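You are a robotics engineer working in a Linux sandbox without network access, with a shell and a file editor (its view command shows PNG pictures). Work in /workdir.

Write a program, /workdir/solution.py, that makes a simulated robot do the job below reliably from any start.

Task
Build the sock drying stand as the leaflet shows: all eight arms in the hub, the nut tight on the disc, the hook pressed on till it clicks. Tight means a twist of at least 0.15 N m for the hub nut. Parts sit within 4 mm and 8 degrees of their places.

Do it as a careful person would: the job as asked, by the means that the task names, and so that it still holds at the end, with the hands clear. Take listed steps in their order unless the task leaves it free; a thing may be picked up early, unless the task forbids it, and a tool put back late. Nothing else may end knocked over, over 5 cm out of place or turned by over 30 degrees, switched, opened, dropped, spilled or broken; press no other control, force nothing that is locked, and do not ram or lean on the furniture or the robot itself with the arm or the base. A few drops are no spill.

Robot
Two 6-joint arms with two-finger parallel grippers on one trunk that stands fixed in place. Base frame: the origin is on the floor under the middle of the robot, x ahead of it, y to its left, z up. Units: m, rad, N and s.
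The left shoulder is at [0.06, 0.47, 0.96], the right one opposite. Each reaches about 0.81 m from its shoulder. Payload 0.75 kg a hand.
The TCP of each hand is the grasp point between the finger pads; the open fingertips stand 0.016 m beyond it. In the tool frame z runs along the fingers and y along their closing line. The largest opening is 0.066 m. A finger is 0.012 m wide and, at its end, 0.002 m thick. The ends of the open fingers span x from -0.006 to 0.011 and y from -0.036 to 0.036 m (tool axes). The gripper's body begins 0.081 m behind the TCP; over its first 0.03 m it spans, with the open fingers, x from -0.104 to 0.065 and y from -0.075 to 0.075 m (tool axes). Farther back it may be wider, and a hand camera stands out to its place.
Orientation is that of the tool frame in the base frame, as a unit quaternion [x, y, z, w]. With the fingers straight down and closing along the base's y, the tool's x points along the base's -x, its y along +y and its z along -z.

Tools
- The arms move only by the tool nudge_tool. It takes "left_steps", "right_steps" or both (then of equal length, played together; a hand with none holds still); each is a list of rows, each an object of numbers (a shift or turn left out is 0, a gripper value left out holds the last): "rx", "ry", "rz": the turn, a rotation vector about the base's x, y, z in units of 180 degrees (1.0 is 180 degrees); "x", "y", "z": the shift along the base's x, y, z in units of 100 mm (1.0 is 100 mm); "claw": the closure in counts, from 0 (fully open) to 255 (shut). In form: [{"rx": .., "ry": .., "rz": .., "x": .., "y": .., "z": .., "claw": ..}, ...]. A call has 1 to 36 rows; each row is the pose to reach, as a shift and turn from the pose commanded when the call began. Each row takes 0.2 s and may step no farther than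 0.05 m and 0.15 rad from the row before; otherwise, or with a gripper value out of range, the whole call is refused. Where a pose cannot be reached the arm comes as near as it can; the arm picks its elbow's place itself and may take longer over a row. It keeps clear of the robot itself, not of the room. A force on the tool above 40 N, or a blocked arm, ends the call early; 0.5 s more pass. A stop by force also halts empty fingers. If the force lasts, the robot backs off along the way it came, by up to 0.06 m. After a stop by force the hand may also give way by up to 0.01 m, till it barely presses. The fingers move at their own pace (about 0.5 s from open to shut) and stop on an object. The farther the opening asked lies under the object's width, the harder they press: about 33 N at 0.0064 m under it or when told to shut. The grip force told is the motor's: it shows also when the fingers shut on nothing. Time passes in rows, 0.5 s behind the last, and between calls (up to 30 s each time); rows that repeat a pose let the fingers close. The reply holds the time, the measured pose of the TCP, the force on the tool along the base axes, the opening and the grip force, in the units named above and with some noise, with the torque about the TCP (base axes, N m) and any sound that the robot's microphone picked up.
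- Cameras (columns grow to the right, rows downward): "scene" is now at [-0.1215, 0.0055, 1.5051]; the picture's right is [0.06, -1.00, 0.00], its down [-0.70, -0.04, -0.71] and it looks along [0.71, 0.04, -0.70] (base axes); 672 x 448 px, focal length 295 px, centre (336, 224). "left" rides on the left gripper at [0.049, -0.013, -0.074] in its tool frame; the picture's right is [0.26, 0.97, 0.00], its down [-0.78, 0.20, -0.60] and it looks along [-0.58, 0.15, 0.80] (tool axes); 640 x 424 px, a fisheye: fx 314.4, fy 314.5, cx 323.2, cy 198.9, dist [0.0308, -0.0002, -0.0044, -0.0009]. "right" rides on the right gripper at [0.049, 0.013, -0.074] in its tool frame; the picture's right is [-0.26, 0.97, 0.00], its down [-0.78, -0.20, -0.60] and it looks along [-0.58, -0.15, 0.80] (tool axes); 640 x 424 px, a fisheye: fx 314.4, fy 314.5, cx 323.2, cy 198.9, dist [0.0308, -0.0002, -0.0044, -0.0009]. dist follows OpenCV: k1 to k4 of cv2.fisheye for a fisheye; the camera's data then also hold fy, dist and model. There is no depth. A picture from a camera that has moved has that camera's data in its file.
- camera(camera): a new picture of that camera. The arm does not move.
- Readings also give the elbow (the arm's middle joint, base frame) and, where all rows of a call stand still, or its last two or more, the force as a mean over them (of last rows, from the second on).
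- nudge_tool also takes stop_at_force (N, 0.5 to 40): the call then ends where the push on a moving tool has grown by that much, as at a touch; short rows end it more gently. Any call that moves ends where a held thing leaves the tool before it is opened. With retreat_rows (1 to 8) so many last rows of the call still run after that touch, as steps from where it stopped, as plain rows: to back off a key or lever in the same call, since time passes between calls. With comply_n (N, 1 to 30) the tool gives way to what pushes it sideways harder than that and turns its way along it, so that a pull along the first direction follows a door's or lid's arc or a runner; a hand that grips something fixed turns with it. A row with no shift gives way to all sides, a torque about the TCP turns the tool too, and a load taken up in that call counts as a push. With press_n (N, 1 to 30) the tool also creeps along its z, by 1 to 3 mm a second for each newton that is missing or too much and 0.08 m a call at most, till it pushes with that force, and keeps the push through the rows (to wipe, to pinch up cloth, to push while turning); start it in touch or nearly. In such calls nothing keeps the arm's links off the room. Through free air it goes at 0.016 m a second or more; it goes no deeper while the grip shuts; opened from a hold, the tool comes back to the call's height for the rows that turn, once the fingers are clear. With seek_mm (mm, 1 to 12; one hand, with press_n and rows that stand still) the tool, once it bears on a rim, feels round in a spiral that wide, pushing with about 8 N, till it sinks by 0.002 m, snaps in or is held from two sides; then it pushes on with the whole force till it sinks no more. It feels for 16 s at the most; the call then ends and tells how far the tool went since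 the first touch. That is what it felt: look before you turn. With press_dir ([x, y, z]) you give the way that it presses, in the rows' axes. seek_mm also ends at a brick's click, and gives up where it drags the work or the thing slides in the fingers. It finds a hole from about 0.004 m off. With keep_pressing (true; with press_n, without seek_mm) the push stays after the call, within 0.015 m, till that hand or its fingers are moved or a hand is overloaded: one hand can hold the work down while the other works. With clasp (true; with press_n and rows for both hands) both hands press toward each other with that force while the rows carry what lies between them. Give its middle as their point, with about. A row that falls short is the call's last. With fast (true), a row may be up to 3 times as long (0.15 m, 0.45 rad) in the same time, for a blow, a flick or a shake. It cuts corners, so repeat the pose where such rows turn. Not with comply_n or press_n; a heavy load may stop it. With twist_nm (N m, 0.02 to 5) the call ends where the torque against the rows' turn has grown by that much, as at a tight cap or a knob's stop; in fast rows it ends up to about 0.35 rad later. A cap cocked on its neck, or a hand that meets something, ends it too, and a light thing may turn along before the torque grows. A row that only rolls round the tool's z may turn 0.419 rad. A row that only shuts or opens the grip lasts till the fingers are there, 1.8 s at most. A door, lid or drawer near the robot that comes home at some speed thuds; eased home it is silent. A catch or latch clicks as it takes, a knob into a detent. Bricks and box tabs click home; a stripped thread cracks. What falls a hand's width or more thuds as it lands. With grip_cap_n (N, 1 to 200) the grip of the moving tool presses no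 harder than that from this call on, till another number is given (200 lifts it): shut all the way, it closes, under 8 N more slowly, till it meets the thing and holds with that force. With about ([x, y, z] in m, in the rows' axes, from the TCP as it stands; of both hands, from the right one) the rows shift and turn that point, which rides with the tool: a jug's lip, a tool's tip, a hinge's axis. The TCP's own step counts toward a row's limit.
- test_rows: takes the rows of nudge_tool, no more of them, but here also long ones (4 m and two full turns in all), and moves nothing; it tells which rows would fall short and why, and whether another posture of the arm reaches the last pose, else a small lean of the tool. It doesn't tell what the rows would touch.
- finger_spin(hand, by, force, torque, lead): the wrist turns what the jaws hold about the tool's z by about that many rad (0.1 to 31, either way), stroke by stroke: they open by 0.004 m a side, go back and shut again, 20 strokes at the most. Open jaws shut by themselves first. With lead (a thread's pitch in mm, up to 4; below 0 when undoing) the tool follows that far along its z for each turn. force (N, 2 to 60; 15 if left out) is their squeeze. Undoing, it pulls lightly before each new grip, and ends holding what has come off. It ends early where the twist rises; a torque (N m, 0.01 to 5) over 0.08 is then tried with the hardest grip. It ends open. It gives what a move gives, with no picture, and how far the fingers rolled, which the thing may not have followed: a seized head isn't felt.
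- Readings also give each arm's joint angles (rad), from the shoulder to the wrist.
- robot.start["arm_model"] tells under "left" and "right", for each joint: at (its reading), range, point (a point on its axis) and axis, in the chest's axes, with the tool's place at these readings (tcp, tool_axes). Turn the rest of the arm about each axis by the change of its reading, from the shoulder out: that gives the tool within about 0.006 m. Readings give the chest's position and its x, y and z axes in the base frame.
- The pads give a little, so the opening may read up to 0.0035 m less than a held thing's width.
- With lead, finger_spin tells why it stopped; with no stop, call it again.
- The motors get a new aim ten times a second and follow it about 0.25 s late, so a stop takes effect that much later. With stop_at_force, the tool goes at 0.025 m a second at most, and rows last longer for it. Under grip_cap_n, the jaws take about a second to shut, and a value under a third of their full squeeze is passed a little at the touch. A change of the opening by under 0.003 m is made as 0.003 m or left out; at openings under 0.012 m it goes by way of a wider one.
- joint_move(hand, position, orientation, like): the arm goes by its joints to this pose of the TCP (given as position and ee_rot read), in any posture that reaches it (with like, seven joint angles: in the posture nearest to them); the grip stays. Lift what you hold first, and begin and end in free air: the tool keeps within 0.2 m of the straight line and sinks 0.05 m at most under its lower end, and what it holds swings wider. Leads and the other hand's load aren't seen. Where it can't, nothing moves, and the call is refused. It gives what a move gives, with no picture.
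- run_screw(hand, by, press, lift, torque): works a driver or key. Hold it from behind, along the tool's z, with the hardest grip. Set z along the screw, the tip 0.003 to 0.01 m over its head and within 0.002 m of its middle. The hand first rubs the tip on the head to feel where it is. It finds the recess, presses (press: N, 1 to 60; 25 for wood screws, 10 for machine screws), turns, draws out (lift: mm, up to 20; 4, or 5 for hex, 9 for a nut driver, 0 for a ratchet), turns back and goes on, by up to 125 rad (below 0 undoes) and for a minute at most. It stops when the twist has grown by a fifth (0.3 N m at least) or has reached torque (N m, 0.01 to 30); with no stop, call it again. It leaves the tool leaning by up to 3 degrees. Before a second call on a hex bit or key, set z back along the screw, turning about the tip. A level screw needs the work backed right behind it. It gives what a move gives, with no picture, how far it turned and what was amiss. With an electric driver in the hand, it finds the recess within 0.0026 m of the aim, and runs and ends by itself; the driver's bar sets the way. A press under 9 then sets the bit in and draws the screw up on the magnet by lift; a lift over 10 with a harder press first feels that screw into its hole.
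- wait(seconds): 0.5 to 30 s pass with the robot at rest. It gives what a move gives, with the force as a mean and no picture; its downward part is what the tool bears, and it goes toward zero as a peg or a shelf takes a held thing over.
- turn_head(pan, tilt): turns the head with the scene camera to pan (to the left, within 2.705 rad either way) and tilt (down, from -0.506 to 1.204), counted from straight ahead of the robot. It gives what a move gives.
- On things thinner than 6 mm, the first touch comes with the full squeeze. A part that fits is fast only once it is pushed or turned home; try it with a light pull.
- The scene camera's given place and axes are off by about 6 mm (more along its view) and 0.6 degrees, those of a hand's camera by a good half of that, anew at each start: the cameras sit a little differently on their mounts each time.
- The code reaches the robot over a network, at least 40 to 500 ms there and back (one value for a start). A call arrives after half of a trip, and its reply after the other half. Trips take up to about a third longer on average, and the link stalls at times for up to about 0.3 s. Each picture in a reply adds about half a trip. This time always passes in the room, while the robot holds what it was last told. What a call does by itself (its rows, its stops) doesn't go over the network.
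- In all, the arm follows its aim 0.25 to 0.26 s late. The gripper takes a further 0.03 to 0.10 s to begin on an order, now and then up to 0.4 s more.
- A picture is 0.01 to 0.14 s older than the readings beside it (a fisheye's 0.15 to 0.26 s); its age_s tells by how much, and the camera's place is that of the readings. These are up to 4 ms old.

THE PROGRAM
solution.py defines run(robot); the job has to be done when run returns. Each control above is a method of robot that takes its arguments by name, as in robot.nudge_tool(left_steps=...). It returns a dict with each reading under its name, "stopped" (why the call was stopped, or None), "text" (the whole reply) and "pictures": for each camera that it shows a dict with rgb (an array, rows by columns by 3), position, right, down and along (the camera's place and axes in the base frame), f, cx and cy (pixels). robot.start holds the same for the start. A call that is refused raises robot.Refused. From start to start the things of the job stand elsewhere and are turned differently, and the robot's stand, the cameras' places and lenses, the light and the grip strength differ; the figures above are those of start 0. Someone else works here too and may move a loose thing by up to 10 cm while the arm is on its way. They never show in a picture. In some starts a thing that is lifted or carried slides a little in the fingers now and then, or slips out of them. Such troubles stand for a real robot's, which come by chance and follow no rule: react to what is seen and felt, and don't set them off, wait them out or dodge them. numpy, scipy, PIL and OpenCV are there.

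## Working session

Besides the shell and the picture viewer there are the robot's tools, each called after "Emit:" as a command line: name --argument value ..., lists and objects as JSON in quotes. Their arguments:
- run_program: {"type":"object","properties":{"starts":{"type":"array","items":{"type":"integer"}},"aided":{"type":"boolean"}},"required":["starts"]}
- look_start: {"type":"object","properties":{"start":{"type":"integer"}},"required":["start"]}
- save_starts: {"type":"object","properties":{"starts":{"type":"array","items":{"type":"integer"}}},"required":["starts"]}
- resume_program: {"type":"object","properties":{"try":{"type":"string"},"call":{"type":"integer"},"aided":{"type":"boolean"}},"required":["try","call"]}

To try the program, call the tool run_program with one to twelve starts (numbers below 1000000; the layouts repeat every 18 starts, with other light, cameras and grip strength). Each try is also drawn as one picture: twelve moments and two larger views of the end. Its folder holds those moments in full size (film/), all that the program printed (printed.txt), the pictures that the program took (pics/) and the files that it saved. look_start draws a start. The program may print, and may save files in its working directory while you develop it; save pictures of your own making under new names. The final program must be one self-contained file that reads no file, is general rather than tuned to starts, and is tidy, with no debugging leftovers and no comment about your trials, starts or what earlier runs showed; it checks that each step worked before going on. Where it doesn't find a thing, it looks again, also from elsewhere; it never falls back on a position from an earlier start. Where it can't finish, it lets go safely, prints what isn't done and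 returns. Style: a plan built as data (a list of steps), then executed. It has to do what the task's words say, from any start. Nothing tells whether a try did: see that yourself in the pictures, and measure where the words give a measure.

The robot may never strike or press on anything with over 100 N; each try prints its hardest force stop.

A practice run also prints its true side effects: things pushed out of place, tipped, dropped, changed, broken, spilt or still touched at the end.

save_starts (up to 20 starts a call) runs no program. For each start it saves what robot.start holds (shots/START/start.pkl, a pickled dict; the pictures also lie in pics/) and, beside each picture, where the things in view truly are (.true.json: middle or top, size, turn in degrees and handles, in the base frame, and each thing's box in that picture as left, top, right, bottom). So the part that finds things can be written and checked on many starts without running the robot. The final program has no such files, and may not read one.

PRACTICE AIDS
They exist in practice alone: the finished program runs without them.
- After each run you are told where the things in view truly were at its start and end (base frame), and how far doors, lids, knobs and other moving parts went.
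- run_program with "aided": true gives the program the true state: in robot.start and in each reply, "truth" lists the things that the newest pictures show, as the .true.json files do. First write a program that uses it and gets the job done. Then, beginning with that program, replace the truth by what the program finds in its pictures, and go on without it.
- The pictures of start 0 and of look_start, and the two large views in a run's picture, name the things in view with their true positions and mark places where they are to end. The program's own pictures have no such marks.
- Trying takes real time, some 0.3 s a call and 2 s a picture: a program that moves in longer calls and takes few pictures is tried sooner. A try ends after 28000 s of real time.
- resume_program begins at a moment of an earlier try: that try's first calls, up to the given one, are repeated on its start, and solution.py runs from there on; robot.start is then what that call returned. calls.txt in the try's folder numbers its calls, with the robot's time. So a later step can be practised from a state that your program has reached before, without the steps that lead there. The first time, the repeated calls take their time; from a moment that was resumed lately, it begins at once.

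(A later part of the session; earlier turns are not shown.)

View /workdir/runs/068_start124/film.png

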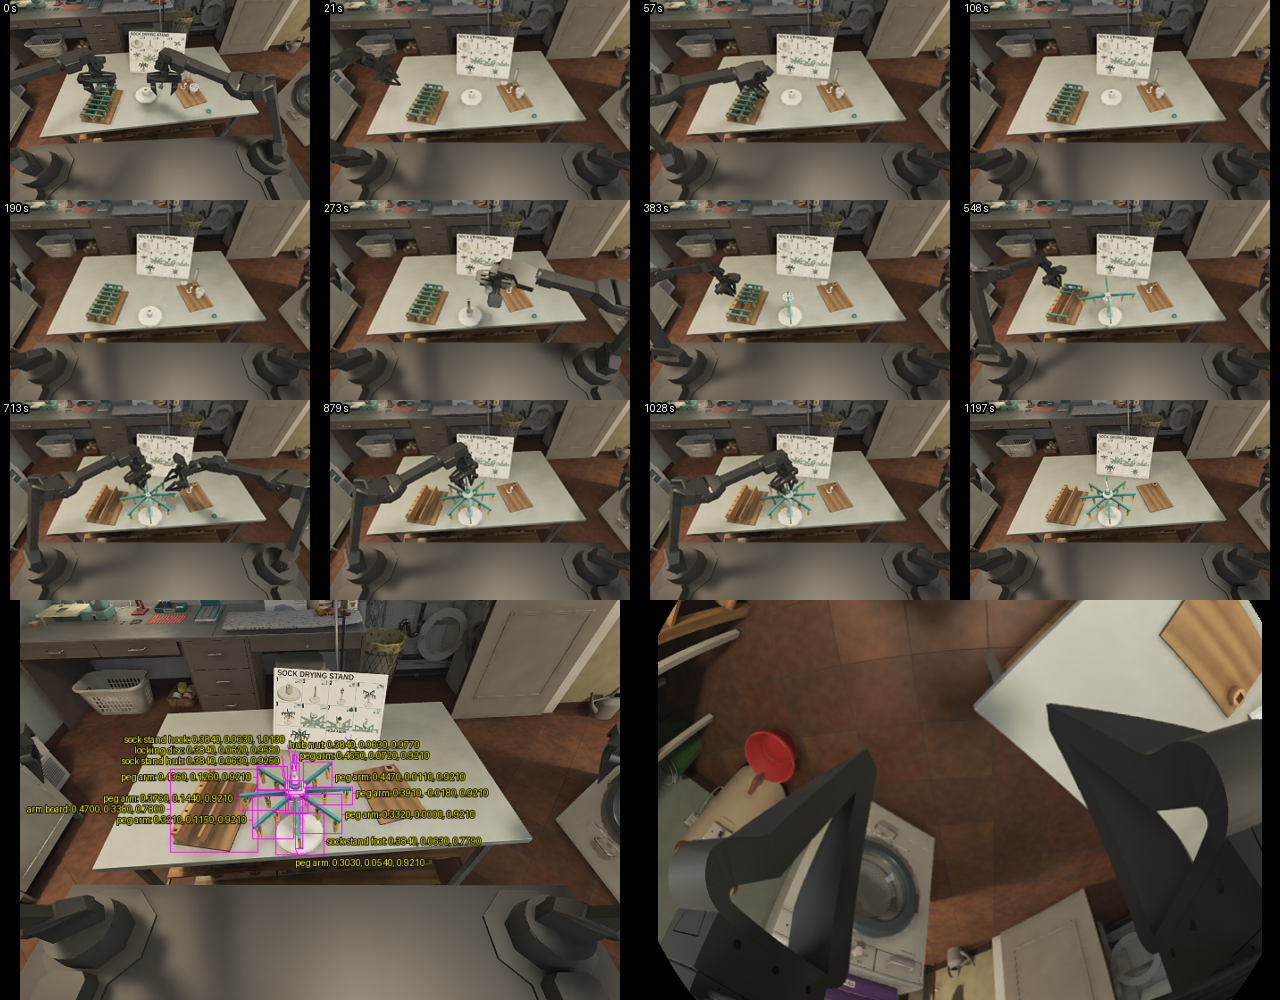

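View /workdir/runs/068_start125/film.png

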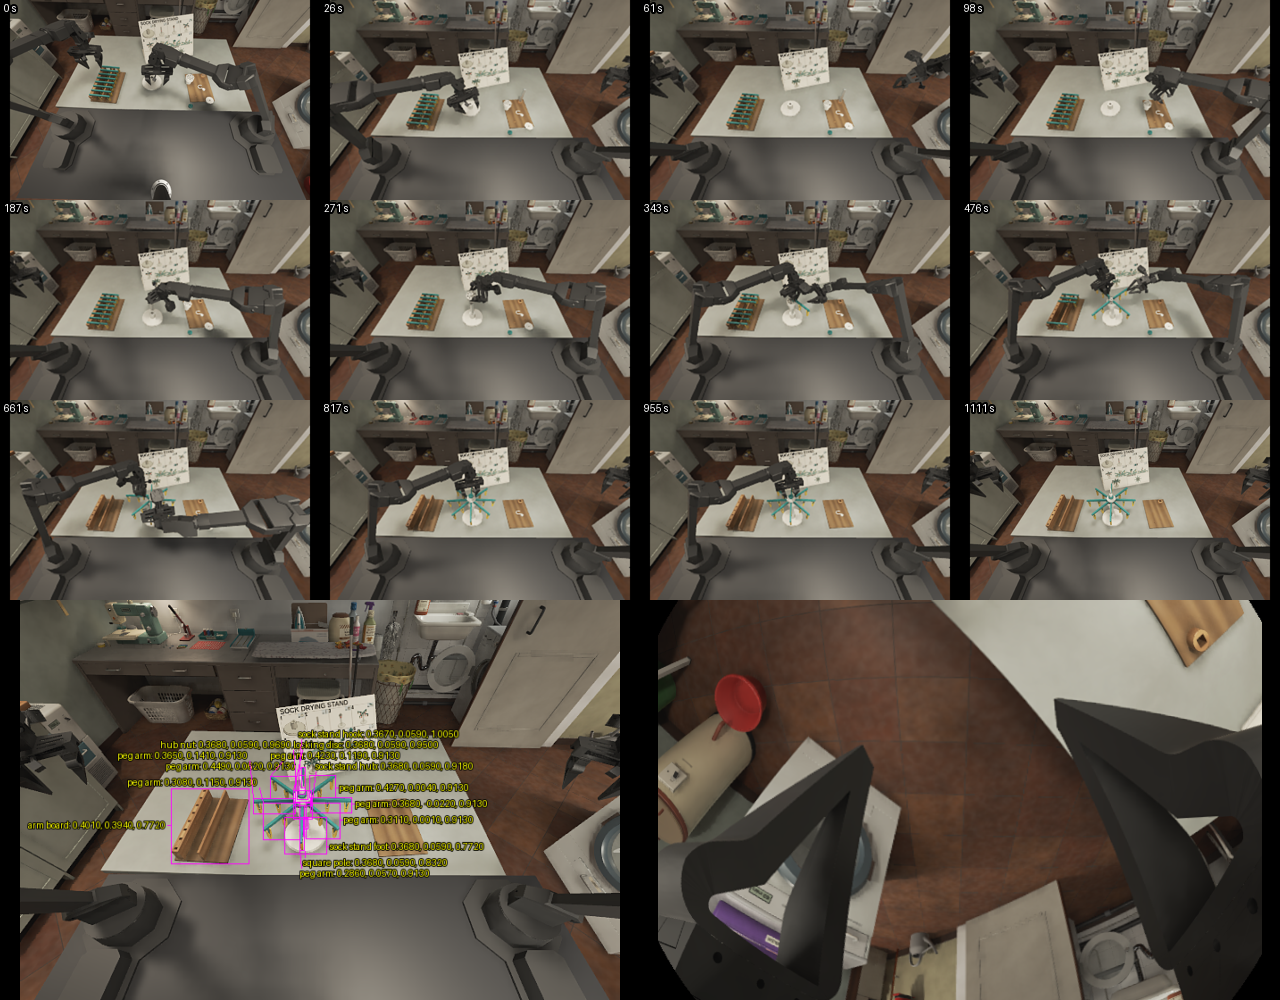

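View /workdir/runs/068_start126/film.png

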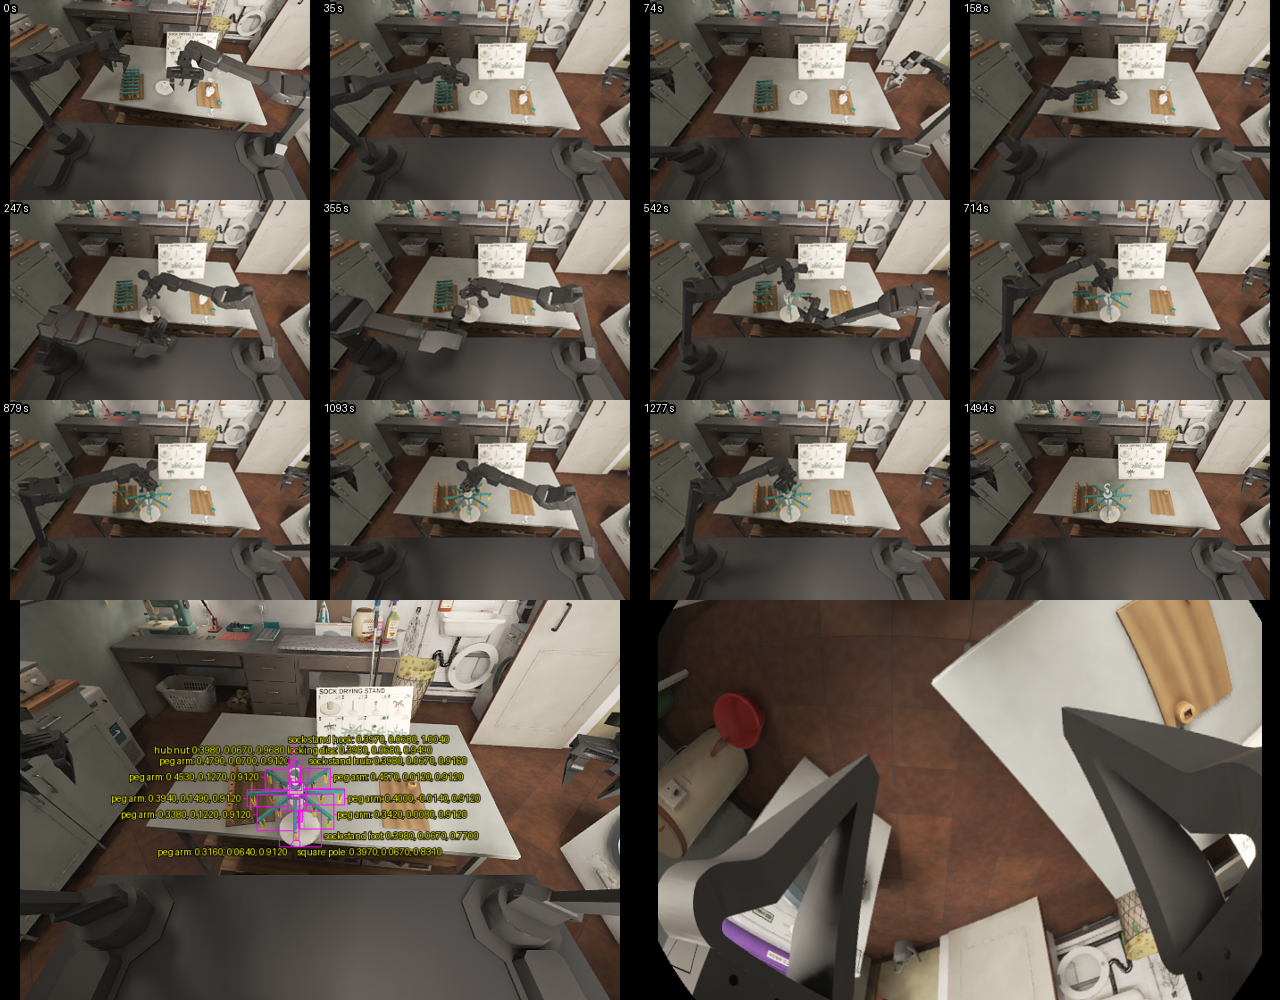

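View /workdir/runs/068_start127/film.png

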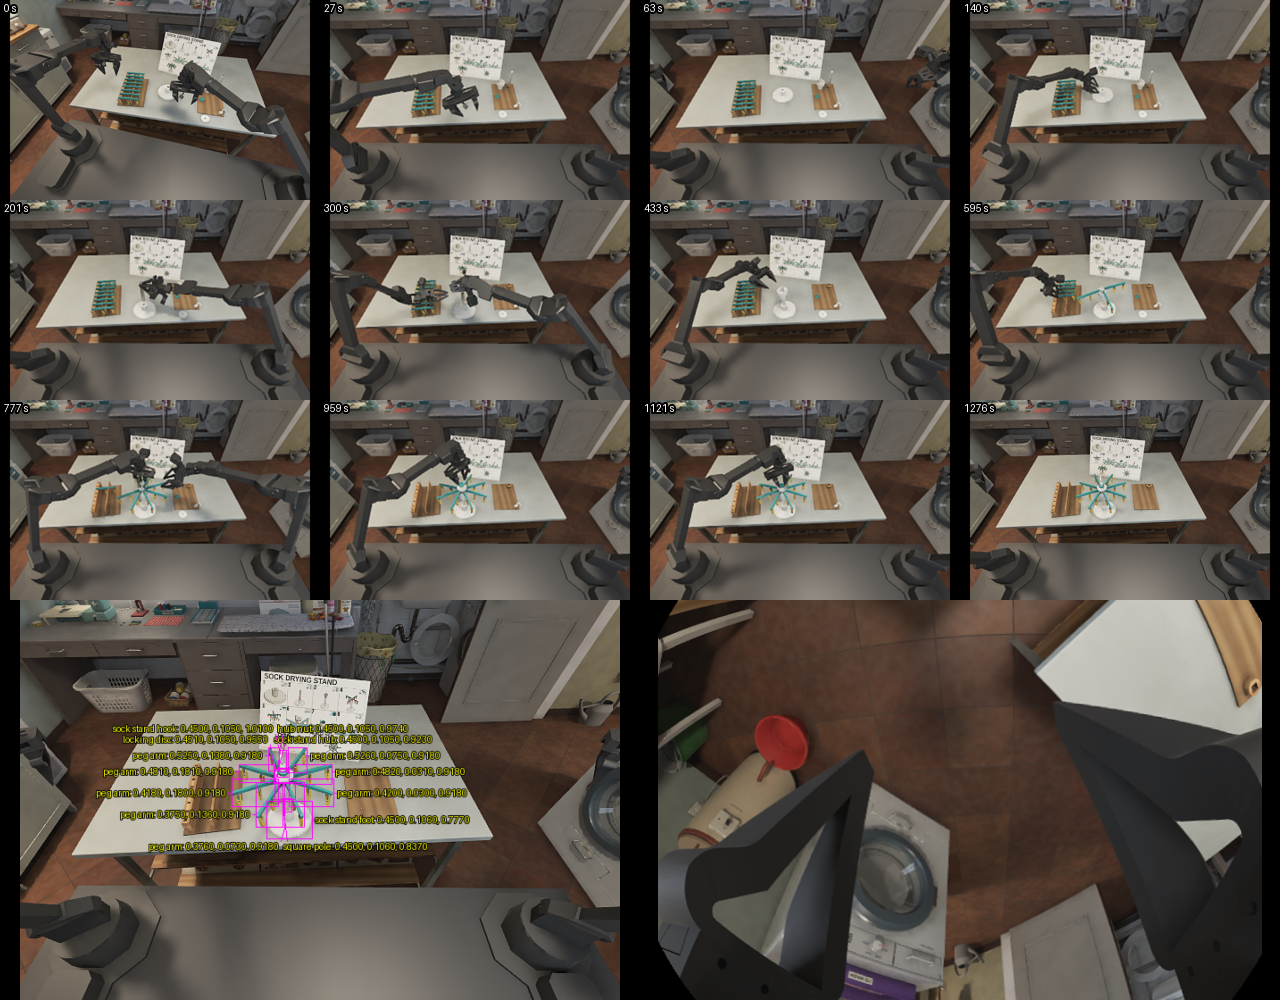

